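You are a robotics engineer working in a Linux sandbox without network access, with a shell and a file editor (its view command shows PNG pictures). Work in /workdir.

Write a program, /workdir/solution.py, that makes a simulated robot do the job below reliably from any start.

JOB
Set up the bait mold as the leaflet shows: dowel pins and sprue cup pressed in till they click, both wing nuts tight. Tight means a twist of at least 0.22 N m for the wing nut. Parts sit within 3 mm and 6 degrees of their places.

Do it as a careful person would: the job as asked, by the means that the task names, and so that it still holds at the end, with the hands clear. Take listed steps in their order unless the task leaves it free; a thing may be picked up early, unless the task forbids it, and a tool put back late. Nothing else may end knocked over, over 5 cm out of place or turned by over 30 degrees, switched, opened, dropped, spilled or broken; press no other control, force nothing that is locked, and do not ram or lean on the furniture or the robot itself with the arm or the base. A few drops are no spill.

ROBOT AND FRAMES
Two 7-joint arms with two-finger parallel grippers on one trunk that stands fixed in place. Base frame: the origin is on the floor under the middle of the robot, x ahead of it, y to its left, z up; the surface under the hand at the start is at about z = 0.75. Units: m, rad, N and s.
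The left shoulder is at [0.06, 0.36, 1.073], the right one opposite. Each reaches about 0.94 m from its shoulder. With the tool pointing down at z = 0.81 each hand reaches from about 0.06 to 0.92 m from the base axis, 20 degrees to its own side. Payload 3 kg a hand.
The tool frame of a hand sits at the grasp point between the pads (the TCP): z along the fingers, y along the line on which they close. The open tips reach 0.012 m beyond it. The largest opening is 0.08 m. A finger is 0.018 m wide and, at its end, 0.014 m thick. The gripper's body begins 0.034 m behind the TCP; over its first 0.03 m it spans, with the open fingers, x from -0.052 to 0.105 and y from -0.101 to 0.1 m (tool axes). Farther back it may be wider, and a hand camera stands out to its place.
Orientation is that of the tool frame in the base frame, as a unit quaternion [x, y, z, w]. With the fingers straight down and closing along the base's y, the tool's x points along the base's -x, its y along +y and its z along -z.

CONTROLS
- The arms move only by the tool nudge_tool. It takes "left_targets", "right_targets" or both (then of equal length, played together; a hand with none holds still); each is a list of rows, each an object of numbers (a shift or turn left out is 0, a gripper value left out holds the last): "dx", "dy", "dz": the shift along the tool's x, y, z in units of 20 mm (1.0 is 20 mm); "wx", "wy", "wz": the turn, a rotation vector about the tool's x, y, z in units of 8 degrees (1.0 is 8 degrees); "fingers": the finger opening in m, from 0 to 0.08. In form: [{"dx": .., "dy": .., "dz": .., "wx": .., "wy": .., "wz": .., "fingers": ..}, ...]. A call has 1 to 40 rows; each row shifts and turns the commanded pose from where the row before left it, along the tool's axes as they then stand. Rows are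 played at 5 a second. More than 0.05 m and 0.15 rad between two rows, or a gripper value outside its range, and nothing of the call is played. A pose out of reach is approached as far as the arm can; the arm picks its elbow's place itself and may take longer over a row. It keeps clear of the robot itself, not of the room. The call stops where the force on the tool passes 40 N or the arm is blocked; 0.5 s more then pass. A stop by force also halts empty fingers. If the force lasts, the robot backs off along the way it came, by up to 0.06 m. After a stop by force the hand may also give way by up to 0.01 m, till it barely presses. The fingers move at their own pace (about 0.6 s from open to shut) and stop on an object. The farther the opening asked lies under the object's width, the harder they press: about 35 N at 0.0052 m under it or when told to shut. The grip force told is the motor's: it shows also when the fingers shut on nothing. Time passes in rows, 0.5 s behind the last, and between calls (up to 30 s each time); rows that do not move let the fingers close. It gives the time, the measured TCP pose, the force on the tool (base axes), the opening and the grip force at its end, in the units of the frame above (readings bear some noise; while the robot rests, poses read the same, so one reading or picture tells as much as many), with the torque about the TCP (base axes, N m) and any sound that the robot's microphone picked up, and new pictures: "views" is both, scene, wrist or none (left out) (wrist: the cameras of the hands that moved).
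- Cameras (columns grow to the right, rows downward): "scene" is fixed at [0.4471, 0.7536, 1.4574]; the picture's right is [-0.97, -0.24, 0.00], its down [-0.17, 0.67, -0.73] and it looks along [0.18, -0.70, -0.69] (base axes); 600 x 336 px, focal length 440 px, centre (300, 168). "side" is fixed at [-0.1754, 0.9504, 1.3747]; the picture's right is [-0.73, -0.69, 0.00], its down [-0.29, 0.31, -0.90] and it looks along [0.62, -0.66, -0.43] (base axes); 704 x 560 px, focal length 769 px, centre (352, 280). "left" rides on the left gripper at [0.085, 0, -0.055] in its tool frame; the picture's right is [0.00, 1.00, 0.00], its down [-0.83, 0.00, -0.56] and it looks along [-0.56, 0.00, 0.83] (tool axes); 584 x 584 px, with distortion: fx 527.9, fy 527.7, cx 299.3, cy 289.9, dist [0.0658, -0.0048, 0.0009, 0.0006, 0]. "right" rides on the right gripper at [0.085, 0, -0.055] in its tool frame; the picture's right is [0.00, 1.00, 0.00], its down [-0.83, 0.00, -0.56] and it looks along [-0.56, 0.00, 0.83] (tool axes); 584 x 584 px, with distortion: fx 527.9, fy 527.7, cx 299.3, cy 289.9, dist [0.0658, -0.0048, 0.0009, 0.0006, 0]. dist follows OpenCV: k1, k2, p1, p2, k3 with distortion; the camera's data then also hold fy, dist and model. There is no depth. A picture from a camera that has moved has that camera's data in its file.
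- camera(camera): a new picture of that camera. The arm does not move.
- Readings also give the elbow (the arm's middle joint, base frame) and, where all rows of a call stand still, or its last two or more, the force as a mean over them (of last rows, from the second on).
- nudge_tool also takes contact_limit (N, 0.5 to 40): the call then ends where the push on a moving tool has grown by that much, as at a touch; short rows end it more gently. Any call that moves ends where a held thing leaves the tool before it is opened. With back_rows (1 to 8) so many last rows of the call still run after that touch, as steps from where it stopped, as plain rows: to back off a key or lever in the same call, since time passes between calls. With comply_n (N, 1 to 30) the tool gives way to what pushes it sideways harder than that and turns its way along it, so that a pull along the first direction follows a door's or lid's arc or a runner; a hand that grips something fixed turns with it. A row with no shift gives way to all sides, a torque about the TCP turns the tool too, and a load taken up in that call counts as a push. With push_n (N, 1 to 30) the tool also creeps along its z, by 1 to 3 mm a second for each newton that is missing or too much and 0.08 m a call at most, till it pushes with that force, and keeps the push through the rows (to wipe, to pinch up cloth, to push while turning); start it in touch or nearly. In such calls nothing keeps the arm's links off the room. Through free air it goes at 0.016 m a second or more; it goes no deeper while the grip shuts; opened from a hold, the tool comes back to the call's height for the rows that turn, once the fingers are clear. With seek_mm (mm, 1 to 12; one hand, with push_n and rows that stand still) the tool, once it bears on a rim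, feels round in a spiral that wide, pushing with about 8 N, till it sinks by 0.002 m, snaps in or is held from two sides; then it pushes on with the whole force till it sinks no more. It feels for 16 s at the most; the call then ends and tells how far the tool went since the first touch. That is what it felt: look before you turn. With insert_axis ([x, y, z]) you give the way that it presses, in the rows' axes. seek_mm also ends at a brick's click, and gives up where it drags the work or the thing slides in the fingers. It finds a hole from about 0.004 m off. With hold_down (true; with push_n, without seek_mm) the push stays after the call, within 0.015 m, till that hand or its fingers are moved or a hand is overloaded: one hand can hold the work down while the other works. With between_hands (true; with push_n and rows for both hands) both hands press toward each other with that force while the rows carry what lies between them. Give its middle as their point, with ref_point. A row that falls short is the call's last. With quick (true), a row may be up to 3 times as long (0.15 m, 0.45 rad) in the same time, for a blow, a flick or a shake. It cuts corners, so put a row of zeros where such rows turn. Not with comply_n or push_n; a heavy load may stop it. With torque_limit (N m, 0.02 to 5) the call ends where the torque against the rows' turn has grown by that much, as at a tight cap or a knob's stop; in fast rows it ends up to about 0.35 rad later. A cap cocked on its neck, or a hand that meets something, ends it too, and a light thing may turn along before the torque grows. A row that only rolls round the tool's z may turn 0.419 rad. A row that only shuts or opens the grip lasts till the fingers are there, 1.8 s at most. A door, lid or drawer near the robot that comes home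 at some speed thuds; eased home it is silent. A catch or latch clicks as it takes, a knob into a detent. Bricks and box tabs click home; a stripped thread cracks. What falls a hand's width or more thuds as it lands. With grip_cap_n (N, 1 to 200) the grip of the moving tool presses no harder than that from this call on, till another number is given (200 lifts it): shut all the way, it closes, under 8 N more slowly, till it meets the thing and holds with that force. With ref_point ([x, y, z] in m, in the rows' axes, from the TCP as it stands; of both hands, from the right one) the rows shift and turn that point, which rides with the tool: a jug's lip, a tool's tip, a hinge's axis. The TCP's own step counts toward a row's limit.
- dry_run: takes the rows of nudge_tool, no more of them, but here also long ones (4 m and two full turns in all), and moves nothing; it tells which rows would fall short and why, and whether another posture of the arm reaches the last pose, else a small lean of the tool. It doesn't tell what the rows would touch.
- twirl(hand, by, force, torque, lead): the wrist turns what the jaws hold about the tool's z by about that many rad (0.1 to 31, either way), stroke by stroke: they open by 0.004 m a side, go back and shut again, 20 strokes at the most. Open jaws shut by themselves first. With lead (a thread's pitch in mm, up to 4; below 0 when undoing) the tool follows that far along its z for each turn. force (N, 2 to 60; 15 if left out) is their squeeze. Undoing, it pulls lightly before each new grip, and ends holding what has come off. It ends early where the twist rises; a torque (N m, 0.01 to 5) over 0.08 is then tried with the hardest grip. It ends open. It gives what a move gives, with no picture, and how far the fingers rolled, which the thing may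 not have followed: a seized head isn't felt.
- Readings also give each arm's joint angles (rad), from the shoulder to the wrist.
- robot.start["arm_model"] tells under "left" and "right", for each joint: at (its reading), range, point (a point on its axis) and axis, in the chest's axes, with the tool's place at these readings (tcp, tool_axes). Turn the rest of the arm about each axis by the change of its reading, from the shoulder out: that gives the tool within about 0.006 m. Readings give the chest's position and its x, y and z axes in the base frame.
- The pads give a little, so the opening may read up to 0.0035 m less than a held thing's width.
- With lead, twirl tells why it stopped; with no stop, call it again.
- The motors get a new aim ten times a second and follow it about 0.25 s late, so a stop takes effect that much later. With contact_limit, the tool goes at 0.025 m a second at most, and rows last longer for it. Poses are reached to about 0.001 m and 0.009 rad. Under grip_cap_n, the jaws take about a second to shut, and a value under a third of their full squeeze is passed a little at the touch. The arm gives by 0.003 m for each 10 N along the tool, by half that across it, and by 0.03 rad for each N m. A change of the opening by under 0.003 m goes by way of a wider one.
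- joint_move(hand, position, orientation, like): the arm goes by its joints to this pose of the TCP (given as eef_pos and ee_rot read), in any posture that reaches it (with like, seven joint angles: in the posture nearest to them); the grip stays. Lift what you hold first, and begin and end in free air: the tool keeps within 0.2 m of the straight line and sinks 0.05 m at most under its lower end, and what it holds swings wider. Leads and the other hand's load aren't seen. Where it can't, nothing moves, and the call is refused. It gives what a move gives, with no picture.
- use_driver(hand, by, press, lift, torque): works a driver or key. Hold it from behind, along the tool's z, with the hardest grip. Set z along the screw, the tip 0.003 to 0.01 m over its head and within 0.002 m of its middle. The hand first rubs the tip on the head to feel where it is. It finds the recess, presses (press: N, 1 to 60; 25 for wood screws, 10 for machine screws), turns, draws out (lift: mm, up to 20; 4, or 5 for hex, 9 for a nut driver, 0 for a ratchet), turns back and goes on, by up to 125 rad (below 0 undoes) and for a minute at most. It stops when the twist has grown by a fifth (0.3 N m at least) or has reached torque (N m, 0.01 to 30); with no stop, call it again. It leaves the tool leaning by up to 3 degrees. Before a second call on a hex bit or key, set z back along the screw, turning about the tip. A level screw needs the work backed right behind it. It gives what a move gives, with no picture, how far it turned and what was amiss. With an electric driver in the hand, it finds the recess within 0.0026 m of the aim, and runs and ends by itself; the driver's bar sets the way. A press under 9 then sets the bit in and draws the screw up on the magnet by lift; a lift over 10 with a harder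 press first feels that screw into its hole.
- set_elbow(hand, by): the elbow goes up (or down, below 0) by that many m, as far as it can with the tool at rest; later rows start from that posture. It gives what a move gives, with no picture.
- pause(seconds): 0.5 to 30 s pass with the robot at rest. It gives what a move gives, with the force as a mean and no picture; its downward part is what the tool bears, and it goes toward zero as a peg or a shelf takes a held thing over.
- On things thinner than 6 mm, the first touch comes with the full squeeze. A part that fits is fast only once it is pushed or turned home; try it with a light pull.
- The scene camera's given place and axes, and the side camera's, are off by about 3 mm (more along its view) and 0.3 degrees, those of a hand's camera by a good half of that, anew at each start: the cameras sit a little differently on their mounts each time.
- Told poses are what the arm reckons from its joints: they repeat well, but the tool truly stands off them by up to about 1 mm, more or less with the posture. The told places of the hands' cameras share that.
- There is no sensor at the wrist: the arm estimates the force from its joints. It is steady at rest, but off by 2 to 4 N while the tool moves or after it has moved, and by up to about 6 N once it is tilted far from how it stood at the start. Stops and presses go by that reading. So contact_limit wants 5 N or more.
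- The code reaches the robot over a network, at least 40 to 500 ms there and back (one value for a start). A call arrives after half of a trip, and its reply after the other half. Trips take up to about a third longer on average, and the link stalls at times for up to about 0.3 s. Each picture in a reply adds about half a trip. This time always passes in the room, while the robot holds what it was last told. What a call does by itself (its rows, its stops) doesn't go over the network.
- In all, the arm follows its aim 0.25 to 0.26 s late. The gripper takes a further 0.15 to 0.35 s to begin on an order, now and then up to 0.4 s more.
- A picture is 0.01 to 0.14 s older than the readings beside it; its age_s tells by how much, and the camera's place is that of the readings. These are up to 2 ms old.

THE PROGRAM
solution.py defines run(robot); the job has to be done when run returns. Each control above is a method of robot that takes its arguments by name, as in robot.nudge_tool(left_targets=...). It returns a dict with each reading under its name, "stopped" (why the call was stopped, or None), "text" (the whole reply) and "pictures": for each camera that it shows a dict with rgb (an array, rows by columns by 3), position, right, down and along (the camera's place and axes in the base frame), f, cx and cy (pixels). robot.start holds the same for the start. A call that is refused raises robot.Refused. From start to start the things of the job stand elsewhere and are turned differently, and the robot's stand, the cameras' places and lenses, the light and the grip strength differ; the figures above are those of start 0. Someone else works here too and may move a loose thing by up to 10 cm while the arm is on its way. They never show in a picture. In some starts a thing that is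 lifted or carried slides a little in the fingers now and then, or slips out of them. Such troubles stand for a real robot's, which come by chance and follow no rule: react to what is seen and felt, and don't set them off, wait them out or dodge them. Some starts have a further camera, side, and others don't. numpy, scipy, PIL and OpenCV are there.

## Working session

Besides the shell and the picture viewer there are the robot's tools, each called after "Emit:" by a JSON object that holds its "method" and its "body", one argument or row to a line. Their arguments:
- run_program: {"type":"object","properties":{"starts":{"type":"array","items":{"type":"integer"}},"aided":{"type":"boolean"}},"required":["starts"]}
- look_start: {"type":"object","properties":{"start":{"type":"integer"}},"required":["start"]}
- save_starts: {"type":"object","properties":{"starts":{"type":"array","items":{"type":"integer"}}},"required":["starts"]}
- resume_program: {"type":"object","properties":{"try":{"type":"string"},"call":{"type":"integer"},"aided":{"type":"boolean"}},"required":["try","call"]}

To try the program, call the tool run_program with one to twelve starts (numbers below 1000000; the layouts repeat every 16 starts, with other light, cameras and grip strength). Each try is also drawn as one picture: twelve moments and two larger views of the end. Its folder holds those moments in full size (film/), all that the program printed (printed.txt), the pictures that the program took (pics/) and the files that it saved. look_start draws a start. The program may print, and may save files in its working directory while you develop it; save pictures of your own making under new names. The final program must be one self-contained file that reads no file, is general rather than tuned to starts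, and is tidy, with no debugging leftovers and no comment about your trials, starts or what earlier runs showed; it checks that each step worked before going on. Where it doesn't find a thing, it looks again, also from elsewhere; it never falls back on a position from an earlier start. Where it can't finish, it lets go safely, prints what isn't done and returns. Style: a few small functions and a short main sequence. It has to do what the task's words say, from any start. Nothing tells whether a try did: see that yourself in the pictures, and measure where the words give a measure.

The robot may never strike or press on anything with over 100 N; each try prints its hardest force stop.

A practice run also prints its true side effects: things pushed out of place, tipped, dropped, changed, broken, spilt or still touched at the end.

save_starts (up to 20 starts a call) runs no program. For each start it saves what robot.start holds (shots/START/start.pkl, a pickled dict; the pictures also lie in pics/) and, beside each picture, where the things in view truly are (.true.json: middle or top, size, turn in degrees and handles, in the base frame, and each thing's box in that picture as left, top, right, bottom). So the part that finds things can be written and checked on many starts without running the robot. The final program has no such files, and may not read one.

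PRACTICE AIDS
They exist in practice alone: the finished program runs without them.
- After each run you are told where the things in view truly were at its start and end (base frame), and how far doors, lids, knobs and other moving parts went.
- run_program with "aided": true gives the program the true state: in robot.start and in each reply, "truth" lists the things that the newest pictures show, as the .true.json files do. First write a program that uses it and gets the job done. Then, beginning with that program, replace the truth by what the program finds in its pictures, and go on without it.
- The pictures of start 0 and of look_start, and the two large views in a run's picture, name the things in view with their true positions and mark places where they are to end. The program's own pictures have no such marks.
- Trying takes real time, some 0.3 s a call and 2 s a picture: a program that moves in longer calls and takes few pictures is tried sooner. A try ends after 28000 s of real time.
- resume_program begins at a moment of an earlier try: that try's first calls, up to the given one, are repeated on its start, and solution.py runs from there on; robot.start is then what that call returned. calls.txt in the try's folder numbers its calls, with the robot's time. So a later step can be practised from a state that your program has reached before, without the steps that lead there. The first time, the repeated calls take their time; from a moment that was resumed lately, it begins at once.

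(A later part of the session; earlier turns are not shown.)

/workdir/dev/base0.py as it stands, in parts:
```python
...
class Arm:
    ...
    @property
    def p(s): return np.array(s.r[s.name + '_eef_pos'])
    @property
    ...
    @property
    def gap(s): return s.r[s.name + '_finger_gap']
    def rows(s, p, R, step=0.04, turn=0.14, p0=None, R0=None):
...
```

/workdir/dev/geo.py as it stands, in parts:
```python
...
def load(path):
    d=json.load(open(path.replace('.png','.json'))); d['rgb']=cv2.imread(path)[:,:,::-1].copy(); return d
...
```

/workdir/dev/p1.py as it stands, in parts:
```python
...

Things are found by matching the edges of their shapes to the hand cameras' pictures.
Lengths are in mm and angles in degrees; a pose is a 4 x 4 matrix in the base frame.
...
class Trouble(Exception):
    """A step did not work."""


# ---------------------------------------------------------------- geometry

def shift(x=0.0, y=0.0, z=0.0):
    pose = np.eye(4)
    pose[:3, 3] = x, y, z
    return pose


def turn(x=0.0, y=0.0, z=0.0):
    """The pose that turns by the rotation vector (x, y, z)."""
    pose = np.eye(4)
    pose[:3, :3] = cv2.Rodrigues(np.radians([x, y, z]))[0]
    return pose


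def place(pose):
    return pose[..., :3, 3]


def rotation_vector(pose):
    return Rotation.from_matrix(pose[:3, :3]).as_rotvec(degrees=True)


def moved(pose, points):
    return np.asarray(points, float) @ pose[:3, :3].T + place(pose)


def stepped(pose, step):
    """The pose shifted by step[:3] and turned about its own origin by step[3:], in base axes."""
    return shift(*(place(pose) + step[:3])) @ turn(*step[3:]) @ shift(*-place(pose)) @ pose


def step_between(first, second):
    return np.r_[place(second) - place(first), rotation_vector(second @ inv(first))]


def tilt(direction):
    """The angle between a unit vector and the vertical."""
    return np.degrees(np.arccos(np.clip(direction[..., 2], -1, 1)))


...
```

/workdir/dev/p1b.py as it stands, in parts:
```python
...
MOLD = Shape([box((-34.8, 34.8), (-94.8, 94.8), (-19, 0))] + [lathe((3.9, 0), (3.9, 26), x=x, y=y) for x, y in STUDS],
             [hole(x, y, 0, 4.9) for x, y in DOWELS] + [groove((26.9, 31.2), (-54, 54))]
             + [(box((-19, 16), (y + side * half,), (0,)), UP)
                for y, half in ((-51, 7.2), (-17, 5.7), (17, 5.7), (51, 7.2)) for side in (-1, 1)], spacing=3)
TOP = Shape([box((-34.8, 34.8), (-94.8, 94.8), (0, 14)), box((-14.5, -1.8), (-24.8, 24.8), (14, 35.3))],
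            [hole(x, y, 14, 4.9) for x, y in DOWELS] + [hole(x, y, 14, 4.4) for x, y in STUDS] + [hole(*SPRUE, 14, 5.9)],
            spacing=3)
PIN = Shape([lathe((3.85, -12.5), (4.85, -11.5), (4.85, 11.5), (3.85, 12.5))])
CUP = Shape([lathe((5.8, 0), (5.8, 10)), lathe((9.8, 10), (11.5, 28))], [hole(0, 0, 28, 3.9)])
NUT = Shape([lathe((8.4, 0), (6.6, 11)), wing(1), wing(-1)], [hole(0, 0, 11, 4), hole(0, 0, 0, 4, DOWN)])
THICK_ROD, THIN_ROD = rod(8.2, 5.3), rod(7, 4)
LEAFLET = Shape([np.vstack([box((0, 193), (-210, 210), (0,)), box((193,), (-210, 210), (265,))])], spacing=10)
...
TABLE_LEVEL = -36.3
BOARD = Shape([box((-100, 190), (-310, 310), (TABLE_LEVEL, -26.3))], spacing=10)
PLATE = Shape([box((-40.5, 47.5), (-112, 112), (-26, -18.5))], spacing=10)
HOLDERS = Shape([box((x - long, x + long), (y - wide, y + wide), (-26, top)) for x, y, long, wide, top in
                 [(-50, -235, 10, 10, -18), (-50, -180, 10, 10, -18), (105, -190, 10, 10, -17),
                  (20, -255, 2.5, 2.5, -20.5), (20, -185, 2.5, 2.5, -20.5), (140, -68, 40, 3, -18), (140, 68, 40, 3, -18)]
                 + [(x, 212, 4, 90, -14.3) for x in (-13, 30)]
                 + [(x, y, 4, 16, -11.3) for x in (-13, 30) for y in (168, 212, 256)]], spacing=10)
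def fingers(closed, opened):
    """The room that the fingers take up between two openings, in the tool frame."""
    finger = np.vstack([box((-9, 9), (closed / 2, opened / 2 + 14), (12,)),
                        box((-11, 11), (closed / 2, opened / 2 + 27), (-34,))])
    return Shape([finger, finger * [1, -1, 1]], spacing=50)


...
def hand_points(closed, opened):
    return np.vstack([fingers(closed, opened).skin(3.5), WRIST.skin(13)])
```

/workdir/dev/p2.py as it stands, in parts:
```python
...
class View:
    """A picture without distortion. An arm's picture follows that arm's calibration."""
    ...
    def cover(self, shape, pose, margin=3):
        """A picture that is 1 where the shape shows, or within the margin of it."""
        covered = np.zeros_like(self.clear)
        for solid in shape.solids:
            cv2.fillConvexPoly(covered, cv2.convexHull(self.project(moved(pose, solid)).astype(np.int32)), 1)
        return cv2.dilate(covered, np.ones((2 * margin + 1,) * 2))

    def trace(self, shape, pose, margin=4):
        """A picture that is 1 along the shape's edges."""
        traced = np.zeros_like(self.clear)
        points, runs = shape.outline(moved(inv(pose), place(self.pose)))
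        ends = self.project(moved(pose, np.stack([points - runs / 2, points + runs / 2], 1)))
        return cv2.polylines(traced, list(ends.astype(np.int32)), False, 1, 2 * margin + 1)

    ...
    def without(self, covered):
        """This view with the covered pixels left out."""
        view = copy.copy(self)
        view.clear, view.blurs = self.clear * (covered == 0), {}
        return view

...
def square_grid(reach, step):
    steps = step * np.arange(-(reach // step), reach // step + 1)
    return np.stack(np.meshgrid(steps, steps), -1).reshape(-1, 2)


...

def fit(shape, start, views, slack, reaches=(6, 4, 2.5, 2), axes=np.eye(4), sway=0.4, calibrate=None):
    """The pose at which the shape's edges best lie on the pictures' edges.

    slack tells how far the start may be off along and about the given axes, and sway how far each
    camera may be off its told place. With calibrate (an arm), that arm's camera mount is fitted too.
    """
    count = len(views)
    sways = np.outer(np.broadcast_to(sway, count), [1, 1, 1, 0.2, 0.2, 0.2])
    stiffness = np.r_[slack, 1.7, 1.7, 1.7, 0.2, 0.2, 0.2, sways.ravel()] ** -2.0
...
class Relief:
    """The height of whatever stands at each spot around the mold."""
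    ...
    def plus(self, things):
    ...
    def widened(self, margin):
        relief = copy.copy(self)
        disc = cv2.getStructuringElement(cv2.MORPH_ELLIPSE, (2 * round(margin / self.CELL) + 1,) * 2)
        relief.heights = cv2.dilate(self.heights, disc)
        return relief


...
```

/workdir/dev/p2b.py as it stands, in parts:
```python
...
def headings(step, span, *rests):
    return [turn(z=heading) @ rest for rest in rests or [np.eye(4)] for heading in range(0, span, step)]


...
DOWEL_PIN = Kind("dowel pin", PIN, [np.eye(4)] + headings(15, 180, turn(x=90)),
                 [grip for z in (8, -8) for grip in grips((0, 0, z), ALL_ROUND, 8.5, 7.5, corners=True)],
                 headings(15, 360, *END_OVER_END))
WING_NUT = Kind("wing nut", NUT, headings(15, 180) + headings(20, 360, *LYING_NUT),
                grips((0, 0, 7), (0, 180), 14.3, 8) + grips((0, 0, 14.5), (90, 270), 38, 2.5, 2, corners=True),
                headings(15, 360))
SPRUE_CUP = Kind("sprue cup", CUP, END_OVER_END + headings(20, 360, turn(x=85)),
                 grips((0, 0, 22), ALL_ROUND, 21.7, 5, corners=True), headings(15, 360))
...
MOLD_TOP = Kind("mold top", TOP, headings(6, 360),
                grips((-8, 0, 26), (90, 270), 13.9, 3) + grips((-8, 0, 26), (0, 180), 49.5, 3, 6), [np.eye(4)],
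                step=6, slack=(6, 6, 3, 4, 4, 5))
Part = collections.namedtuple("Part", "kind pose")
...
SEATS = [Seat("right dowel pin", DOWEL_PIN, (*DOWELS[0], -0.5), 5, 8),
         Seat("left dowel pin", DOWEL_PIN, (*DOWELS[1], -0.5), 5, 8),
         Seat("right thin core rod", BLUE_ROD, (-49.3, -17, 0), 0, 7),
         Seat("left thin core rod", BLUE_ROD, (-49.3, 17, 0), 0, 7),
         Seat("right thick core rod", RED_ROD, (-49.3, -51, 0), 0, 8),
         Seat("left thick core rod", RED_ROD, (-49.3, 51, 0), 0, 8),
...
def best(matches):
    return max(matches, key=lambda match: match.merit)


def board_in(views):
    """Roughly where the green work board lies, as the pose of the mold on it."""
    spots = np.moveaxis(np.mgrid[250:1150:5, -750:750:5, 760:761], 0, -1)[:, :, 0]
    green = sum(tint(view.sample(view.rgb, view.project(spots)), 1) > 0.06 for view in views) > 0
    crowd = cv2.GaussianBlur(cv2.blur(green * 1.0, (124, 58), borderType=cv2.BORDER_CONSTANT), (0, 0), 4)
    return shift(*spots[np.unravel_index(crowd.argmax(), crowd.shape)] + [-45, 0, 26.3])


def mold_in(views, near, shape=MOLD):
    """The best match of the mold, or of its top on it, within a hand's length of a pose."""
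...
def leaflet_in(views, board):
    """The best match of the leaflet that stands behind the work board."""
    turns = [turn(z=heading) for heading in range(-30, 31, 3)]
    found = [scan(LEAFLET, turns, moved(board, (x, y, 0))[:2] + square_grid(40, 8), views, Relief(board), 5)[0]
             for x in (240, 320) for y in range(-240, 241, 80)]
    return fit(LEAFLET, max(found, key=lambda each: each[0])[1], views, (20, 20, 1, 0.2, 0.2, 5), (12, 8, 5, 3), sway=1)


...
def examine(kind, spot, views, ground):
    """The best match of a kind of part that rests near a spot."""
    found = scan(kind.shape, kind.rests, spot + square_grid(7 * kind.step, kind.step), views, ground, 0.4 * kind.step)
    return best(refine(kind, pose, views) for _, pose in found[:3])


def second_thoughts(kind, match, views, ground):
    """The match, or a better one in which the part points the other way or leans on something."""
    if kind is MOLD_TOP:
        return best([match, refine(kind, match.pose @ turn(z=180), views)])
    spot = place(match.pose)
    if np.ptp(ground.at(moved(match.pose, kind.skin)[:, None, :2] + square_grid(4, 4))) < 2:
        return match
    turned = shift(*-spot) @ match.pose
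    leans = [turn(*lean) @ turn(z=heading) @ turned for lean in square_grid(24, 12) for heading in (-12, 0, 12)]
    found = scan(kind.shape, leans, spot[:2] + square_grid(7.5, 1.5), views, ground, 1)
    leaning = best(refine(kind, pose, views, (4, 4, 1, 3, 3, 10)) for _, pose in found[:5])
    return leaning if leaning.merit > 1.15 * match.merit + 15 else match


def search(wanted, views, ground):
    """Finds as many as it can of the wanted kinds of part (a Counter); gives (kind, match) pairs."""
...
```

```bash
cd /workdir; cat > dev/p3.py <<'EOF'
# ---------------------------------------------------------------- arms

FINGERS_DOWN = turn(y=180)
LENS = shift(85, 0, -55) @ turn(y=-34.2) @ turn(z=90)  # a hand's camera in its tool frame
ROW_UNITS = dict(dx=20, dy=20, dz=20, wx=8, wy=8, wz=8)


def raised(pose, height):
    return shift(z=height) @ pose


def heading_of(pose):
    """How far a tool is turned about the vertical from FINGERS_DOWN."""
    return np.degrees(np.arctan2(-pose[..., 1, 0] - pose[..., 0, 1], pose[..., 1, 1] - pose[..., 0, 0]))


def lean_of(pose):
    return tilt(-pose[..., :3, 2])


def rows_along(poses):
    """The rows of nudge_tool that lead from each pose to the next."""
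    rows = []
    for first, second in zip(poses, poses[1:]):
        change = inv(first) @ second
        values = [*place(change), *rotation_vector(change)]
        rows.append({key: float(value / unit) for (key, unit), value in zip(ROW_UNITS.items(), values)})
    return rows


class Arm:
    """One arm: its readings, its reach and its moves."""

    def __init__(self, robot, name):
        self.robot, self.name, self.reply = robot, name, robot.start
        self.side = 1 if name == "left" else -1
        chest_axes = np.transpose(robot.start["chest axes"])
        self.shoulder = 1000 * (robot.start["chest position"] + chest_axes @ robot.start["arm_model"][name]["point"][1])
        self.home = shift(300, 500 * self.side, 1100) @ FINGERS_DOWN
        self.mount = np.eye(4)  # how the camera truly sits, against its told place
        self.biases = []  # of the pose readings, against the camera's told places
        self.load = None  # the held part, with its pose in the tool frame
        self.clicks = 0
        self.view()
        self.aim = self.pose

    def reading(self, key):
        return np.array(self.reply[f"{self.name}_{key}"])

    def read_pose(self):
        pose = shift(*1000 * self.reading("eef_pos"))
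        pose[:3, :3] = Rotation.from_quat(self.reading("ee_rot")).as_matrix()
        return pose

    @property
    def pose(self):
        return stepped(self.read_pose(), np.mean(self.biases, 0))

    @property
    def gap(self):
        return 1000 * float(self.reading("finger_gap"))

    def view(self):
        """What the camera showed at the end of the last move, apart from the fingers."""
        view = View(self.reply["pictures"][self.name], self)
        self.biases.append(step_between(self.read_pose(), view.told @ inv(LENS)))
        return view.without(view.cover(fingers(self.gap, self.gap), self.pose, 6))

    def bearing(self, point):
        return np.degrees(np.arctan2(point[..., 1] - self.shoulder[1], point[..., 0] - self.shoulder[0]))

    def easy_heading(self, point):
        """The heading at which the last joint stands in the middle of its range."""
        return self.bearing(point) - 45 * self.side

    def roll(self, pose):
        return (heading_of(pose) - self.easy_heading(place(pose)) + 180) % 360 - 180

    def stretch(self, pose):
        """The distance from the shoulder to the wrist."""
        along = pose[..., :3, 2]
        flange = place(pose) - 207 * along - self.shoulder
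        across = flange - (flange * along).sum(-1, keepdims=True) * along
        return norm(flange - 88 * across / norm(across, axis=-1, keepdims=True), axis=-1)

    def strain(self, pose):
        """How awkward a pose is; infinite where it is out of reach."""
        stretch, roll = self.stretch(pose), abs(self.roll(pose))
        strain = lean_of(pose) / 5 + (roll / 110) ** 4 + np.maximum(stretch - 620, 0) / 25
        return np.where((stretch < 695) & (roll < 150), strain, np.inf)

    def viewpoint(self, target, distance, heading=0, pitch=0):
        """A pose from which the camera faces the target, leaning outward as far as the reach asks."""
        for lean in range(0, 45, 5):
            bearing = self.bearing(target)
            lens = turn(z=bearing) @ turn(y=-lean) @ turn(z=heading - bearing) @ turn(y=180 - pitch) @ LENS
            pose = shift(*(target - place(lens))) @ lens @ shift(z=-distance) @ inv(LENS)
            if self.strain(pose) < np.inf:
                return pose
        return None

    def coordinates(self, pose):
        """A pose's place, its lean as a rotation vector (x, y) and its heading within the last joint's range."""
        axis = np.array([pose[1, 2], -pose[0, 2]])
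        lean = axis / max(norm(axis), 1e-9) * lean_of(pose)
        return np.r_[place(pose), lean, self.easy_heading(place(pose)) + self.roll(pose)]

    def path(self, stops, step=40, swing=8):
        """Poses a row apart through the given ones."""
        poses = [stops[0]]
        for first, second in zip(stops, stops[1:]):
            a, b = self.coordinates(first), self.coordinates(second)
            distance, lean, roll = (norm(each) for each in np.split(b - a, [3, 5]))
            count = int(max(distance / step, np.hypot(lean, roll + 0.3 * lean) / swing)) + 1
            poses += [shift(*at[:3]) @ turn(*at[3:5]) @ turn(z=at[5]) @ FINGERS_DOWN
                      for at in np.linspace(a, b, count + 1)[1:]]
        return poses

    def could_go(self, *stops):
        rows = rows_along(self.path([self.aim, *stops], 200, 50))
        try:
            return "fall short" not in self.robot.dry_run(**{f"{self.name}_targets": rows})["text"]
        except self.robot.Refused:
            return False

    def play(self, rows, **options):
        """Plays rows; tells whether they ran to their end."""
        for begin in range(0, len(rows), 40):
            given = {key: value for key, value in options.items() if key != "views" or begin + 40 >= len(rows)}
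            self.reply = self.robot.nudge_tool(**{f"{self.name}_targets": rows[begin:begin + 40]}, **given)
            self.clicks += any(sound in self.reply.get("heard", "") for sound in ("snap", "click"))
            if self.reply["stopped"]:
                self.aim = self.pose
                break
        if self.load and self.gap < 3:
            raise Slipped(f"the {self.load.kind.name} slipped out of the fingers")
        return not self.reply["stopped"]

    def go(self, *stops, opening=None, step=40, swing=8, rest=0, **options):
        rows = rows_along(self.path([self.aim, *stops], step, swing)) + [{}] * rest
        if opening is not None:
            rows[0]["fingers"] = opening / 1000
        self.aim = stops[-1]
        return self.play(rows, **options)

    def grip(self, opening):
        self.play([{"fingers": opening / 1000}])

    def settle(self, pose):
        """Goes to a pose close by and takes out what the arm falls short of it."""
        self.go(stepped(self.aim, step_between(self.pose, pose)), step=15)
        for _ in range(6):
            error = step_between(self.pose, pose)
            if norm(error[:2]) < 0.35 and abs(error[2]) < 0.8 and norm(error[3:]) < 0.3:
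                break
            self.go(stepped(self.aim, 0.6 * error))

    def sink(self, level, force=6, step=1.5):
        """Goes straight down to a level, unless it meets something; tells how far above it that was."""
        self.go(raised(self.aim, level - self.pose[2, 3]), step=step, contact_limit=force)
        return self.pose[2, 3] - level

    def feel_way_in(self, force=9):
        """Slides the held part round on a hole's rim till it sinks in."""
        down = -self.pose[2, :3]
        self.play([{}] * 10, push_n=force, seek_mm=3, insert_axis=down.round(3).tolist())
        self.aim = raised(self.pose, -0.4 * force)


EOF
python3 - <<'EOF'
def sub(f,a,b):
    s=open(f).read(); assert s.count(a)==1,(f,a,s.count(a)); open(f,'w').write(s.replace(a,b))
sub('/workdir/dev/p1.py','''    """A step did not work."""
''','''    """A step did not work."""


class Slipped(Trouble):
    """A part has left the fingers."""
''')
EOF
cat > dev/p4.py <<'EOF'
# ---------------------------------------------------------------- the bench

def depth_in(ground, points, pose):
    """How deep the points of a body at a pose reach into the ground."""
    points = moved(pose, points)
    return (ground.at(points) - points[:, 2]).max()


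def levelled(pose):
    return shift(*place(pose)) @ turn(z=np.degrees(np.arctan2(pose[1, 0], pose[0, 0])))


class Bench:
    """What is known of the things on the table, and the arms' ways among them."""

    def __init__(self, robot):
        self.arms = [Arm(robot, "right"), Arm(robot, "left")]
        self.working = None  # the arm that is over the table
        pictures = robot.start["pictures"]
        self.board = self.mold = board_in([View(pictures[name]) for name in ("scene", "side") if name in pictures])
        self.leaflet = []
        self.loose = []  # the parts that lie about
        self.decoys = []  # what looked like a part and was none
        self.seated = {}  # for each filled seat, its part's pose in the mold's frame
        self.last_seen = place(self.mold)  # where a missing part is first looked for

    def fixtures(self):
        return [(MOLD, self.mold), (PLATE, self.mold), (HOLDERS, self.board)] + self.leaflet

    def parts(self, but=None):
        return ([(seat.kind.shape, self.mold @ pose) for seat, pose in self.seated.items() if seat is not but]
                + [(part.kind.shape, part.pose) for part in self.loose if part is not but])

    def ground(self, but=None):
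        return Relief(self.board).plus([(BOARD, self.board)] + self.fixtures() + self.parts(but))

    def forget(self, part):
        self.loose = [other for other in self.loose if other is not part]
        self.last_seen = place(part.pose)

    def unexplained(self, view, but=None, bare_mold=True):
        """The view without the known things; with bare_mold, only the outlines of the fixtures go."""
        blot = view.trace if bare_mold else view.cover
        return view.without(sum(blot(*thing, 2) for thing in self.fixtures()) + view.trace(BOARD, self.board, 3)
                            + sum(view.cover(*thing, 2) for thing in self.parts(but)))

    # ------------------------------------------------ moving

    def use(self, arm):
        """Takes the other arm out of the way; with None, both."""
        for other in self.arms:
            if other is not arm and norm(place(other.aim) - place(other.home)) > 20:
                self.follow(other, self.route(other, other.home))
        self.working = arm

    def route(self, arm, goal, opening=0):
        """The stops of a way that passes over all that is known, drawing back from the leaflet if need be."""
        ground = self.ground().widened(10)
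        ground.heights = np.maximum(ground.heights, self.board[2, 3] + 2)
        points = hand_points(0, 10 * np.ceil(max(arm.gap, opening) / 10))
        if arm.load:
            points = np.vstack([points, moved(arm.load.pose, arm.load.kind.skin)])
        routes = []
        for edge in self.board[0, 3] + np.array([1000, 70, 0, -80]):
            stops = [arm.aim, *(shift(x=min(0, edge - pose[0, 3])) @ pose for pose in (arm.aim, goal)), goal]
            level = max(pose[2, 3] + depth_in(ground, points, pose) for pose in arm.path(stops, 15)) + 10
            stops = [raised(pose, max(0, level - pose[2, 3])) for pose in stops] + [goal]
            poses = np.array(arm.path([arm.aim, *stops]))
            beyond = max(arm.stretch(poses).max() - 700, abs(arm.roll(poses)).max() - 158, 0)
            routes.append((len(poses) + level / 20 + 5 * beyond, stops))
        return min(routes, key=lambda each: each[0])[1]

    def follow(self, arm, stops, **options):
        if not arm.go(*stops, step=30 if arm.load else 40, **options):
            raise Trouble(f"the {arm.name} arm was stopped on its way")
        if norm(place(arm.pose) - place(arm.aim)) > 1.5:
            arm.aim = shift(*(place(arm.pose) - place(arm.aim))) @ arm.aim

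    def travel(self, arm, goal, **options):
        self.use(arm)
        self.follow(arm, self.route(arm, goal, options.get("opening", 0)), **options)

    def look(self, arm, pose, **options):
        self.travel(arm, pose, rest=2, views="wrist", **options)
        return arm.view()

    def tour(self, arm, poses):
        """Views from those of the poses that can be reached and are free."""
        ground = self.ground().widened(10)
        return [self.look(arm, pose) for pose in poses
                if pose is not None and depth_in(ground, hand_points(0, 80), pose) < -10]

    def nearest_arm(self, point):
        return min(self.arms, key=lambda arm: norm((point - arm.shoulder)[:2]) - 60 * (arm is self.working))

    # ------------------------------------------------ looking

    def find_mold(self, arm):
        """Looks for the mold from above, where it was and then around; gives the view that showed it."""
        for offset in sorted(square_grid(200, 200), key=norm):
            near = shift(*offset) @ self.mold
            for view in self.tour(arm, [arm.viewpoint(place(near), 330, 0, -10)]):
                match = mold_in([self.mold_view(arm, view)], near, self.mold_shape())
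                if match.share > 0.5 and match.merit > 300:
                    self.mold = levelled(match.pose)
                    return view
        raise Trouble("the mold is not to be found")

    def mold_shape(self):
        return TOP if any(seat.kind is MOLD_TOP for seat in self.seated) else MOLD

    def mold_view(self, arm, view):
        """The view without what hides the mold."""
        things = [thing for thing in self.parts() if thing[0] is not self.mold_shape()]
        if arm.load:
            things.append((arm.load.kind.shape, arm.pose @ arm.load.pose))
        return view.without(sum(view.cover(*thing, 4) for thing in things))

    def measure_mold(self, arm, view):
        """Takes the mold's pose from a close view; tells whether it was still near its place."""
        match = fit(self.mold_shape(), self.mold, [self.mold_view(arm, view)], (3, 3, 2, 0.15, 0.15, 1.5),
                    (20, 8, 5, 4, 3, 2.5), sway=0.02)
        if match.share > 0.35:
            self.mold = levelled(match.pose)
        return match.share > 0.35

    def survey(self, arm, sweep=0):
        """Views of an arm's side of the table; each further sweep reaches farther and looks from elsewhere."""
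        stations = [(60 * (-1) ** (i + sweep), y * (1 + sweep / 4), TABLE_LEVEL)
                    for i, y in enumerate(range(-340, 300, 105), 1) if (y > 0) == (arm.side > 0)]
        return self.tour(arm, [arm.viewpoint(moved(self.board, station), 400, -35 * arm.side * sweep, -15)
                               for station in sorted(stations, key=lambda station: -abs(station[1]))])

    def calibrate(self, arm):
        """Learns how an arm's camera sits by looking at the mold from all round; gives the wide views."""
        for _ in range(3):
            wide = [self.find_mold(arm)] + self.survey(arm)
            target = moved(self.mold, (0, 35 * arm.side, 0))
            close = self.tour(arm, [arm.viewpoint(target, distance, -arm.side * heading, pitch) for distance, heading, pitch
                                    in ((210, 0, 0), (170, 90, 0), (210, 180, 0), (190, 120, -25))])
            match = fit(MOLD, self.mold, wide + close, (10, 10, 5, 0.3, 0.3, 3), (24, 12, 6, 4, 2.5, 2, 2),
                        sway=0.25, calibrate=arm)
            if match.share > 0.5:
                self.mold = levelled(match.pose)
                return wide
            arm.mount = np.eye(4)
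        raise Trouble("the pictures of the mold do not agree")

    def explore(self):
        views = [view for arm in self.arms for view in self.calibrate(arm)]
        self.board = levelled(best(fit(BOARD, raised(start, self.mold[2, 3] - start[2, 3]), views,
                                       (10, 10, 0.1, 0.1, 0.1, 2), (24, 12, 6, 4), sway=0.7)
                                   for start in (self.mold, self.board)).pose)
        self.leaflet = [(LEAFLET, leaflet_in(views, self.board).pose)]
        self.take_stock(views, bare_mold=False)

    def take_stock(self, views, bare_mold):
        """Searches views for the parts that are neither seated nor known."""
        wanted = collections.Counter(seat.kind for seat in SEATS if seat not in self.seated)
        wanted.subtract(part.kind for part in self.loose)
        views = [self.unexplained(view, bare_mold=bare_mold) for view in views]
        views = [view.without(sum(view.cover(part.kind.shape, part.pose) for part in self.decoys)) for view in views]
        self.loose += [Part(kind, match.pose) for kind, match in search(wanted, views, self.ground())]


EOF
cat > dev/p5.py <<'EOF'
# ---------------------------------------------------------------- choosing a grip

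# goal: the part's pose where it is let go
Plan = collections.namedtuple("Plan", "arm part grip opening goal")


def free_grips(part, ground):
    """The grips that fit among a part's neighbours, as (grip, opening, cost)."""
    reliefs = [(ground.widened(6), 18, 0), (ground.widened(2), 9, 3)]
    for grip in part.kind.holds:
        pose = part.pose @ grip.pose
        if lean_of(pose) < 52 and abs(pose[2, 1]) < 0.45:
            for relief, room, cost in reliefs:
                if depth_in(relief, hand_points(grip.gap, grip.gap + room), pose) < 0:
                    yield grip, grip.gap + room, grip.cost + cost + 20 * abs(pose[2, 1])
                    break


def choose(bench, part, goals, costs=0, most_lean=35, whim=0):
    """The easiest plan to take a part to one of the goals, or None. With whim, less easy ones have a chance."""
    ground = bench.ground(but=part)
    holds = list(free_grips(part, ground))
    if not holds or not len(goals):
        return None
    tools = np.array([grip.pose for grip, _, _ in holds])
    picks, puts = part.pose @ tools, np.array(goals)[None] @ tools[:, None]
    likes = np.array([cost for _, _, cost in holds]) + whim * np.random.rand(len(holds))
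    totals = np.array([(likes + arm.strain(picks) + arm.strain(raised(picks, 60)) + 3 * (arm is not bench.working))[:, None]
                       + arm.strain(puts) + arm.strain(raised(puts, 60)) + costs for arm in bench.arms])
    totals[:, lean_of(puts) > most_lean] = np.inf
    ground, refusals = ground.widened(2), 0
    for index in np.argsort(totals, None)[:min(np.isfinite(totals).sum(), 20000)]:
        side, hold, goal = np.unravel_index(index, totals.shape)
        arm, (grip, opening, _), pick, put = bench.arms[side], holds[hold], picks[hold], puts[hold, goal]
        if np.isfinite(totals[side, hold, goal]) and depth_in(ground, hand_points(grip.gap, grip.gap + 7), put) < 0:
            bench.use(arm)
            if not arm.could_go(raised(pick, 60), pick):
                totals[side, hold] = np.inf
            elif arm.could_go(raised(pick, 60), raised(put, 60), put):
                return Plan(arm, part, grip, opening, goals[goal])
            refusals += 1
            if refusals > 60:
                break
    return None


def seat_goals(bench, seat):
    return [bench.mold @ raised(shift(*seat.spot), seat.loose) @ spin for spin in seat.kind.spins]


def free_spots(bench, part, count=3):
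    """Bare places on the work board, far from other things and near the mold."""
    ground = bench.ground(but=part)
    level = bench.board[2, 3] + BOARD.corners[:, 2].max()
    room = cv2.distanceTransform((abs(ground.heights - level) < 1).astype(np.uint8), cv2.DIST_L2, 5) * ground.CELL
    spots = np.moveaxis(np.indices(ground.CELLS), 0, -1) * ground.CELL + ground.origin
    merit = np.minimum(room, 45) - norm(spots - place(bench.mold)[:2], axis=2) / 15 - 1000 * (room < 22)
    merit[norm(spots - place(part.pose)[:2], axis=2) < 30] -= 20
    for _ in range(count):
        spot = spots[np.unravel_index(merit.argmax(), merit.shape)]
        merit[norm(spots - spot, axis=2) < 70] = -2000
        yield np.r_[spot, level]


def lean_from_seated(kind, pose):
    return min(tilt((pose @ inv(spin))[:3, 2]) for spin in kind.spins[::24])


def plan_to_set_down(bench, part, whim):
    """A plan to put a part on a free spot, as nearly upright as the hand can turn it."""
    now = lean_from_seated(part.kind, part.pose)
    leans = [(lean_from_seated(part.kind, turned), turned) for turned in (turn(x=x) for x in range(0, 360, 5))]
    goals, costs = [], []
    for spot in free_spots(bench, part):
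        for lean, turned in leans:
            if lean <= max(now - 55, 1):
                turned = raised(turned, -moved(turned, part.kind.skin)[:, 2].min())
                goals += [shift(*spot) @ goal for goal in headings(15, 360, turned)]
                costs += [1.5 * lean] * 24
    return choose(bench, part, goals, np.array(costs), 66, whim)


EOF
cat > dev/p6.py <<'EOF'
# ---------------------------------------------------------------- finding a part and picking it up

def alike(first, second):
    return norm(place(first) - place(second)) < 5 and abs(first[:3, 2] @ second[:3, 2]) > 0.97


def convincing(match):
    return match.merit > 25 and match.share > 0.3


def inspect(bench, part):
    """Looks closely at a part from one side after another till it is sure; gives it anew, or None."""
    spot, kind, ground = place(part.pose), part.kind, bench.ground(but=part)
    arm, views, pose = bench.nearest_arm(spot), [], part.pose
    for heading in (0, -80, 60, -150):
        new = bench.tour(arm, [arm.viewpoint(spot, 120 + 30 * kind.step, arm.side * heading, -10)])
        views += [bench.unexplained(view, but=part) for view in new]
        if new:
            match = second_thoughts(kind, examine(kind, spot[:2], views, ground), views, ground)
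            agreed, pose = alike(match.pose, pose), match.pose
            if agreed and convincing(match) and (len(views) > 1 or tilt(pose[:3, 2]) < 5):
                break
            if len(views) > 1 and not convincing(match):
                break
    bench.forget(part)
    if views and convincing(match):
        bench.loose.append(Part(kind, pose))
        return bench.loose[-1]
    return None


def searches(bench):
    """Views in which to search for a missing part: round where it was last seen, then all over the table."""
    spot = np.r_[bench.last_seen[:2], bench.board[2, 3] + TABLE_LEVEL]
    arm = bench.nearest_arm(spot)
    views = bench.tour(arm, [arm.viewpoint(spot, 340, arm.side * heading, -15) for heading in (0, -80, 50)])
    yield views, False
    yield views, True
    for sweep in range(3):
        views = [view for arm in sorted(bench.arms, key=lambda arm: arm is not bench.working)
                 for view in bench.survey(arm, sweep)]
        yield views, False
        yield views, True


def find(bench, kind, near):
    """A loose part of a kind, freshly seen; of several, the nearest to a point."""
    for views, bare_mold in itertools.chain([([], False)], searches(bench)):
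        bench.take_stock(views, bare_mold)
        for part in sorted((part for part in bench.loose if part.kind is kind), key=lambda part: norm(place(part.pose) - near)):
            if seen := inspect(bench, part):
                return seen
    bench.decoys = []
    raise Trouble(f"no {kind.name} is to be found")


def pick_up(bench, plan):
    arm, part, grip, opening, _ = plan
    view = bench.look(arm, raised(part.pose @ grip.pose, 45), opening=opening)
    match = refine(part.kind, part.pose, [bench.unexplained(view, but=part)], (2, 2, 0.5, 0.5, 0.5, 3))
    if not (alike(match.pose, part.pose) and match.merit > 10):
        raise Trouble(f"the {part.kind.name} is not where it was")
    target = match.pose @ grip.pose
    arm.settle(raised(target, 30))
    short = arm.sink(target[2, 3], step=3)
    if short > 2.5:
        arm.go(raised(target, 45))
        raise Trouble(f"the fingers met something above the {part.kind.name}")
    if arm.reply["stopped"]:
        arm.go(raised(arm.aim, 0.7))
    miss = place(inv(arm.pose) @ target) * [1, 0, 1]
    arm.grip(0)
    if abs(arm.gap - grip.gap) > 1.5 + grip.gap / 20:
        if arm.gap < 3:
            bench.forget(part)
            bench.decoys.append(part)
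        arm.grip(opening)
        arm.go(raised(target, 45))
        raise Trouble(f"the fingers did not close on the {part.kind.name}")
    bench.forget(part)
    arm.load = Part(part.kind, shift(*miss) @ inv(grip.pose))
    arm.origin = match.pose
    arm.go(raised(target, 30), step=10)


def measure_load(arm, view):
    """Takes from a view how the part sits in the fingers, where it may have slid or turned."""
    kind, held = arm.load
    matches = [fit(kind.shape, arm.pose @ turn(y=angle) @ held, [view], (1, 0.3, 2.5, 0.7, 2.5, 2), (16, 8, 5, 4, 3, 2.5),
                   axes=arm.pose, sway=0.02) for angle in (0, -8, 8, -18, 18)]
    match = best(matches) if best(matches).merit > 1.3 * matches[0].merit + 20 else matches[0]
    if match.merit > 15:
        arm.load = Part(kind, inv(arm.pose) @ match.pose)


def let_go(arm):
    """Opens the fingers a little and rises; gives the part as it was left."""
    part, arm.load = Part(arm.load.kind, arm.pose @ arm.load.pose), None
    arm.grip(arm.gap + 8)
    arm.go(raised(arm.aim, 45), step=15)
    return part


def set_down(bench, arm, goal):
    measure_load(arm, bench.look(arm, raised(goal @ inv(arm.load.pose), 20)))
    arm.sink((goal @ inv(arm.load.pose))[2, 3] - 1.5, force=5)
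    bench.loose.append(let_go(arm))


def fetch(bench, seat, whim):
    """Picks up a part so that it can go into a seat. If need be, it first stands the part up or clears its way."""
    for _ in range(5):
        part = find(bench, seat.kind, moved(bench.mold, seat.spot))
        if plan := choose(bench, part, seat_goals(bench, seat), whim=whim):
            return plan
        neighbours = sorted(bench.loose, key=lambda other: norm(place(other.pose) - place(part.pose)))[:3]
        plan = next(filter(None, (plan_to_set_down(bench, other, whim) for other in neighbours)), None)
        if plan is None:
            break
        pick_up(bench, plan)
        set_down(bench, plan.arm, plan.goal)
    raise Trouble(f"there is no way to take hold of the {seat.kind.name}")


# ---------------------------------------------------------------- putting a part in

def look_at_mold(bench, arm, tool):
    """A view from a pose given in the mold's frame, with the mold measured afresh."""
    for _ in range(2):
        view = bench.look(arm, bench.mold @ tool)
        if arm.load:
            measure_load(arm, view)
        if (arm.load and arm.load.kind is MOLD_TOP) or bench.measure_mold(arm, view):
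            return view
        bench.find_mold(arm)
    raise Trouble("the mold cannot be made out")


def line_up(bench, arm, goal, height):
    """Holds the part at a height over its goal (in the mold's frame); gives the tool's level at that goal."""
    look_at_mold(bench, arm, raised(goal @ inv(arm.load.pose), height + 10))
    arm.settle(raised(bench.mold @ goal @ inv(arm.load.pose), height))
    arm.play([{}], views="wrist")
    view = arm.view()
    measure_load(arm, view)
    if arm.load.kind is not MOLD_TOP:
        bench.measure_mold(arm, view)
    target = bench.mold @ goal @ inv(arm.load.pose)
    arm.settle(raised(target, height))
    return target[2, 3]


def put_in(bench, arm, seat, goal):
    for _ in range(3):
        level = line_up(bench, arm, goal, seat.entry + 4)
        allowed = min(seat.entry / 2, 3)
        if arm.sink(level - 1.5, force=7) > allowed + 1.5:
            arm.feel_way_in()
            arm.sink(level - 1.5, force=7)
        if arm.pose[2, 3] < level + allowed:
            let_go(arm)
            bench.seated[seat] = goal
            return
        arm.go(raised(arm.aim, level + seat.entry + 14 - arm.pose[2, 3]), step=10)
    raise Trouble(f"the {seat.name} does not go in")


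def upright_tool(bench, spot, keep=0):
    """The arm and the pose, in the mold's frame, that most easily have the fingers straight down at a spot."""
    tools = shift(*spot) @ np.array(headings(15, 360, FINGERS_DOWN))
    options = [(arm.strain(raised(bench.mold @ tool, 50)) + 3 * (arm is not bench.working)
                + norm(rotation_vector(inv(arm.aim) @ bench.mold @ tool)) / 90, arm, tool)
               for arm in bench.arms for tool in tools]
    return min(options, key=lambda option: option[0])[1:]


def press(bench, seat, clicked):
    """Pushes a part home with the shut fingers."""
    arm, tool = upright_tool(bench, np.add(seat.spot, (0, 0, seat.kind.shape.corners[:, 2].max() + 12)))
    look_at_mold(bench, arm, raised(tool, 30))
    arm.grip(0)
    target, clicks = bench.mold @ tool, arm.clicks
    arm.settle(raised(target, seat.loose + 6))
    for force in (15, 25):
        proud = arm.sink(target[2, 3] - 8, force, step=1) - 8
        clicked = clicked or arm.clicks > clicks
        if proud < 1.5 and clicked:
            break
    arm.go(raised(target, 30), step=10)
    if abs(proud) > 2:
        del bench.seated[seat]
        raise Trouble(f"the {seat.name} is not home")
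    bench.seated[seat] = raised(bench.seated[seat], -seat.loose)


def nut_on_stud(bench, arm, seat, tool):
    """The pose of the nut on a stud, in the mold's frame."""
    view = bench.unexplained(look_at_mold(bench, arm, raised(tool, 55)))
    starts = [bench.mold @ raised(shift(*seat.spot), rise) @ turned for rise in (0, 4, 8) for turned in headings(15, 180)]
    return best(fit(NUT, start, [view], (0.5, 0.5, 2, 0.3, 0.3, 10), (5, 4, 3, 2.5), sway=0.1) for start in starts)


LEAD, TIGHT = 1.25, 0.5  # the studs' thread, in mm a turn; the twist that is aimed at, in N m


def twist(arm, by, free):
    """Turns a gripped nut clockwise by up to an angle; tells whether it is tight."""
    while by > 2:
        before = arm.roll(arm.aim)
        arm.go(arm.aim @ shift(z=LEAD * by / 360) @ turn(z=by), swing=12, torque_limit=0.35)
        by -= before - arm.roll(arm.aim)
        if arm.reading("torque")[2] - free > TIGHT:
            return True
    return False


def tighten(bench, seat):
    """Runs a nut down its stud in half turns, holding it by the hub, till it is tight."""
    arm, tool = upright_tool(bench, seat.spot)
    del bench.seated[seat]
    match = nut_on_stud(bench, arm, seat, tool)
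    if not convincing(match):
        raise Trouble(f"the {seat.name} is not on its stud")
    bench.seated[seat] = inv(bench.mold) @ match.pose
    hub = levelled(match.pose) @ shift(z=15) @ FINGERS_DOWN
    hub = hub @ turn(z=arm.roll(hub) - (arm.roll(hub) + 80) % 180 + 80)
    bench.travel(arm, raised(hub, 25), opening=50)
    arm.settle(raised(hub, 22))
    arm.sink(hub[2, 3], step=3)
    for _ in range(18):
        free = arm.reading("torque")[2]
        arm.grip(0)
        if not 11 < arm.gap < 25:
            break
        tight = twist(arm, arm.roll(arm.aim) + 90, free)
        arm.grip(50)
        if tight:
            break
        arm.go(arm.aim @ turn(z=-180), swing=22)
    arm.grip(50)
    arm.go(raised(arm.aim, 30))
    match = nut_on_stud(bench, arm, seat, inv(bench.mold) @ raised(arm.aim, -45))
    if not tight or abs((inv(bench.mold) @ match.pose)[2, 3] - seat.spot[2]) > 2.5:
        raise Trouble(f"the {seat.name} is not down and tight")


def check_rod(bench, arm, seat):
    view = look_at_mold(bench, arm, inv(bench.mold) @ raised(arm.aim, 25))
    home = bench.mold @ shift(*seat.spot)
    match = refine(seat.kind, home, [view], (2, 2, 2, 0.1, 3, 3))
    if not convincing(match) or abs(step_between(home, match.pose)).max() > 2.5:
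        del bench.seated[seat]
        raise Trouble(f"the {seat.name} does not lie in its groove")


def install(bench, seat, whim):
    clicks = sum(arm.clicks for arm in bench.arms)
    if seat not in bench.seated:
        plan = fetch(bench, seat, whim)
        goal = inv(bench.mold) @ plan.goal
        if seat.kind is MOLD_TOP:
            look_at_mold(bench, plan.arm, raised(goal @ plan.grip.pose, 70))
        pick_up(bench, plan)
        put_in(bench, plan.arm, seat, goal)
    if seat.kind is WING_NUT:
        tighten(bench, seat)
    elif seat.kind in (DOWEL_PIN, SPRUE_CUP):
        press(bench, seat, sum(arm.clicks for arm in bench.arms) > clicks)
    elif seat.kind is not MOLD_TOP:
        check_rod(bench, bench.working, seat)


def empty_hands(bench):
    for arm in bench.arms:
        if arm.load and arm.gap < 3:
            bench.last_seen, arm.load = place(arm.pose), None
        elif arm.load:
            set_down(bench, arm, arm.origin)


def persist(bench, seat, tries=6):
    for setbacks in range(tries):
        try:
            empty_hands(bench)
            return install(bench, seat, whim=2 * setbacks)
        except Trouble as trouble:
            print(f"{seat.name}: {trouble}")
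    raise Trouble(f"gave up on the {seat.name}")


def run(robot):
    bench, left_to_do = Bench(robot), list(SEATS)
    try:
        bench.explore()
        while left_to_do:
            persist(bench, left_to_do[0])
            del left_to_do[0]
    except (Trouble, robot.Refused) as trouble:
        print(f"Stopped: {trouble}")
    empty_hands(bench)
    bench.use(None)
    print("Not done: " + ", ".join(seat.name for seat in left_to_do) if left_to_do else "The mold is set up.")
EOF
cat > dev/dbg.py <<'EOF'


# ======== dev wrapper
import pickle, time, traceback
np.set_printoptions(suppress=True, linewidth=200, precision=1)
LOG = open('log.txt', 'w'); EV = []; G = dict(pic=0, call=0, truth={}, robot=None)
def say(*a): print('%6.1f c%-4d' % (G.get('clock', 0), G['call']), *a, file=LOG, flush=True)
def yaw_(p): return np.degrees(np.arctan2(p[1, 0], p[0, 0]))
def P(p): return '%s t%.0f y%.0f' % (place(p), tilt(p[:3, 2]), yaw_(p))
def M(m): return 'm%.0f/%.2f' % (m.merit, m.share)
class Spy:
    def __init__(s, r): s.r = r; s.start = r.start; s.Refused = r.Refused
    def __getattr__(s, n):
        def f(**k):
            r = getattr(s.r, n)(**k); G['call'] += 1; G['clock'] = r.get('clock', G.get('clock', 0))
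            if r.get('pictures'): G['pic'] += 1; G['truth'] = r.get('truth', [])
            for p in r.get('pictures', {}).values(): p['n'] = G['pic']
            h = 'left' if 'left_targets' in k else 'right'; o = {a: b for a, b in k.items() if 'targets' not in a and a != 'views'}
            if n == 'dry_run':
                if 'fall short' in r['text']: say('   dry', h, r['text'][:160].replace('\n', ' '))
            elif r.get('stopped') or r.get('heard') or o:
                say('   ', h[0], o, 'z%.1f' % (1000 * r[h + '_eef_pos'][2]), 'F', r[h + '_force'], 'Tz', r[h + '_torque'][2], 'gap', r[h + '_finger_gap'], r.get('heard', ''), str(r.get('stopped') or '')[:70 if o else 200])
            return r
        return f
def wrap(owner, name, show):
    f = owner[name] if isinstance(owner, dict) else getattr(owner, name)
    def g(*a, **k):
        t = time.process_time(); r = f(*a, **k); s = show(r, *a, **k); t = time.process_time() - t
        if s is not None: say(name, s, '(%.0fs)' % t if t > 3 else '')
        return r
    owner.__setitem__(name, g) if isinstance(owner, dict) else setattr(owner, name, g)
NAMES = {id(globals()[n]): n for n in 'MOLD TOP PIN CUP NUT THICK_ROD THIN_ROD LEAFLET BOARD'.split()}
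_vi = View.__init__
def vi(s, picture, arm=None): _vi(s, picture, arm); s.n = picture.get('n', 0)
View.__init__ = vi
def vs_truth(shape, pose):
    c = moved(pose, (shape.corners.min(0) + shape.corners.max(0)) / 2); T = [t for t in G['truth'] if 'centre' in t and 'board' not in t['name']]
    if not T: return ''
    t = min(T, key=lambda t: norm(np.array(t['centre']) * 1000 - c)); return 'vs %s %s t%.0f' % (t['name'][-6:], c - np.array(t['centre']) * 1000, t['tilt'])
_fit = fit
def fit(shape, start, views, *a, **k):
    m = _fit(shape, start, views, *a, **k); G.setdefault('fits', []).append((m, shape, views, start)); G['fits'] = G['fits'][-60:]; return m
def keep(tag, m=None, pose=None):
    for mm, shape, views, start in G['fits'][::-1]:
        if (m is None and pose is None) or mm is m or (pose is not None and abs(mm.pose - pose).max() < 1e-6):
            EV.append(dict(tag=tag, shape=NAMES[id(shape)], pose=mm.pose, start=start, merit=mm.merit, share=mm.share, views=[(v.n, v.arm.name, v.arm.mount, np.packbits(v.clear)) for v in views]))
            return 'e%d %s %s d%s %s' % (len(EV) - 1, M(mm), P(mm.pose), step_between(start, mm.pose), vs_truth(shape, mm.pose))
    return 'no fit ' + M(best(f[0] for f in G['fits'][-5:]))
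g = globals()
wrap(g, 'search', lambda r, w, v, gr: ''.join('\n        %s %s %s' % (k.name, M(m), P(m.pose)) for k, m in r) if v else None)
wrap(g, 'second_thoughts', lambda r, k, m, v, gr: k.name + ' %dv ' % len(v) + keep('st', r) if G.get('explored') else None)
wrap(g, 'mold_in', lambda r, *a: keep('mold_in', r))
wrap(g, 'nut_on_stud', lambda r, *a: keep('nut', r))
wrap(g, 'measure_load', lambda r, arm, v: keep('load', pose=arm.pose @ arm.load.pose) + ' held %s' % place(arm.load.pose))
wrap(Bench, 'measure_mold', lambda r, *a: keep('mold'))
wrap(Bench, 'calibrate', lambda r, b, arm: arm.name + ' ' + keep('cal') + ' mount %s' % step_between(np.eye(4), arm.mount))
wrap(Bench, 'explore', lambda r, b: G.update(explored=1) or 'board %s leaflet %s' % (P(b.board), P(b.leaflet[0][1])))
wrap(g, 'choose', lambda r, b, part, goals, *a, **k: '%s -> ' % part.kind.name + ('None' if r is None else '%s gap %.0f open %.0f pick lean %.0f head %.0f; put lean %.0f head %.0f goal %s' % (r.arm.name, r.grip.gap, r.opening, lean_of(part.pose @ r.grip.pose), heading_of(part.pose @ r.grip.pose), lean_of(r.goal @ r.grip.pose), heading_of(r.goal @ r.grip.pose), P(r.goal))))
_refine = refine
def refine(kind, pose, views, slack=None):
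    m = _refine(kind, pose, views, slack)
    if slack and slack[0] == 2: say('refine', keep('refine', m))
    return m
wrap(g, 'pick_up', lambda r, b, plan: 'gap %.1f' % plan.arm.gap)
wrap(g, 'line_up', lambda r, b, arm, goal, h: 'level %.1f off %s' % (r - np.mean(arm.biases, 0)[2], step_between(arm.pose @ arm.load.pose, raised(b.mold @ goal, h))))
_install = install
def install(bench, seat, whim):
    say('=====', seat.name)
    try: _install(bench, seat, whim)
    except Trouble as e: say('TROUBLE', e); raise
_run = run
def run(robot):
    try: _run(Spy(robot))
    except Exception: print(traceback.format_exc()[-1500:])
    print('clock', G.get('clock'), 'calls', G['call'], 'pics', G['pic']); pickle.dump(EV, open('ev.pkl', 'wb'))
EOF
cat > build.sh <<'EOF'
cd /workdir; cat dev/p1.py dev/p1b.py dev/p2.py dev/p2b.py dev/p3.py dev/p4.py dev/p5.py dev/p6.py > final.py
if [ "$1" = final ]; then cp final.py solution.py; else cat final.py dev/dbg.py $1 > solution.py; fi
python3 -m pyflakes final.py 2>/dev/null; python3 -c "
import time; t=time.time(); exec(open('final.py').read()); print('loads in %.1fs'%(time.time()-t))"; wc -l final.py
EOF
bash build.sh
```

```text
loads in 0.9s
1327 final.py
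```

Emit:
{"method": "run_program", "body": {
  "starts": [9,0],
  "aided": true
}}

```text
start 9: the program ran to its end; ended at 658 s after 310 calls; force stops 0; side effects: none; picture: runs/014_start9/film.png
truly, at the start (base frame, m): thick core rod middle [0.588, 0.234, 0.777], turned -90.0 degrees; thin core rod middle [0.588, 0.278, 0.776], turned -90.0 degrees; thin core rod middle [0.588, 0.146, 0.776], turned -90.0 degrees; thick core rod middle [0.588, 0.19, 0.777], turned -90.0 degrees; mold top middle [0.728, 0.0, 0.786], turned -90.0 degrees; dowel pin middle [0.457, 0.015, 0.762], turned -63.0 degrees; dowel pin middle [0.589, -0.325, 0.762], turned 112.0 degrees; wing nut middle [0.581, -0.16, 0.771], turned 61.0 degrees; wing nut middle [0.685, -0.3, 0.771], turned -113.0 degrees; sprue cup middle [0.661, -0.146, 0.774], turned 144.0 degrees; bait mold middle [0.591, 0.0, 0.786], turned -90.0 degrees; mold work board middle [0.633, 0.0, 0.762], turned -90.0 degrees
truly, at the end (base frame, m): thick core rod middle [0.589, 0.234, 0.777], turned -90.0 degrees; thin core rod middle [0.54, -0.039, 0.78], turned -100.0 degrees; thin core rod middle [0.568, -0.017, 0.786], turned -90.0 degrees; thick core rod middle [0.589, 0.19, 0.777], turned -90.0 degrees; mold top middle [0.729, 0.0, 0.786], turned -90.0 degrees; dowel pin middle [0.611, -0.08, 0.785], turned -62.0 degrees; dowel pin middle [0.612, 0.08, 0.785], turned 125.0 degrees; wing nut middle [0.582, -0.16, 0.771], turned 61.0 degrees; wing nut middle [0.686, -0.3, 0.771], turned -113.0 degrees; sprue cup middle [0.662, -0.146, 0.774], turned 144.0 degrees
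right thin core rod: the right thin core rod does not lie in its groove
right thin core rod: the right thin core rod does not lie in its groove
right thin core rod: the thin core rod is not where it was
right thin core rod: the right thin core rod does not lie in its groove
right thin core rod: the right thin core rod does not lie in its groove
right thin core rod: the right thin core rod does not lie in its groove
Stopped: gave up on the right thin core rod
Not done: right thin core rod, left thin core rod, right thick core rod, left thick core rod, mold top, right wing nut, left wing nut, sprue cup
clock 658.1 calls 310 pics 77

start 0: the program ran to its end; ended at 672 s after 332 calls; force stops 0; side effects: none; picture: runs/014_start0/film.png
truly, at the start (base frame, m): thick core rod middle [0.588, 0.334, 0.777], turned -90.0 degrees; thin core rod middle [0.588, 0.378, 0.776], turned -90.0 degrees; thin core rod middle [0.588, 0.246, 0.776], turned -90.0 degrees; thick core rod middle [0.588, 0.29, 0.777], turned -90.0 degrees; mold top middle [0.717, 0.185, 0.784], turned -93.0 degrees; dowel pin middle [0.452, 0.081, 0.762], turned -112.0 degrees; dowel pin middle [0.5, 0.166, 0.772], turned 58.0 degrees; wing nut middle [0.642, -0.192, 0.771], turned 90.0 degrees; wing nut middle [0.476, -0.104, 0.761], turned 122.0 degrees; sprue cup middle [0.749, -0.108, 0.774], turned 132.0 degrees; bait mold middle [0.591, 0.1, 0.786], turned -90.0 degrees; mold work board middle [0.633, 0.1, 0.762], turned -90.0 degrees; leaflet middle [0.907, 0.171, 0.883], turned -92.0 degrees
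truly, at the end (base frame, m): thick core rod middle [0.589, 0.334, 0.777], turned -90.0 degrees; thin core rod middle [0.538, 0.117, 0.781], turned 85.0 degrees; thin core rod middle [0.569, 0.083, 0.786], turned 90.0 degrees; thick core rod middle [0.589, 0.29, 0.777], turned -90.0 degrees; mold top middle [0.718, 0.185, 0.784], turned -93.0 degrees; dowel pin middle [0.612, 0.02, 0.785], turned -124.0 degrees; dowel pin middle [0.612, 0.18, 0.785], turned 30.0 degrees; wing nut middle [0.643, -0.192, 0.771], turned 90.0 degrees; wing nut middle [0.476, -0.104, 0.761], turned 122.0 degrees; sprue cup middle [0.75, -0.108, 0.774], turned 132.0 degrees
right thin core rod: the right thin core rod does not lie in its groove
right thin core rod: the right thin core rod does not go in
right thin core rod: the right thin core rod does not go in
right thin core rod: the right thin core rod does not lie in its groove
right thin core rod: the right thin core rod does not lie in its groove
right thin core rod: the fingers met something above the thin core rod
Stopped: gave up on the right thin core rod
Not done: right thin core rod, left thin core rod, right thick core rod, left thick core rod, mold top, right wing nut, left wing nut, sprue cup
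clock 671.7 calls 332 pics 79
```

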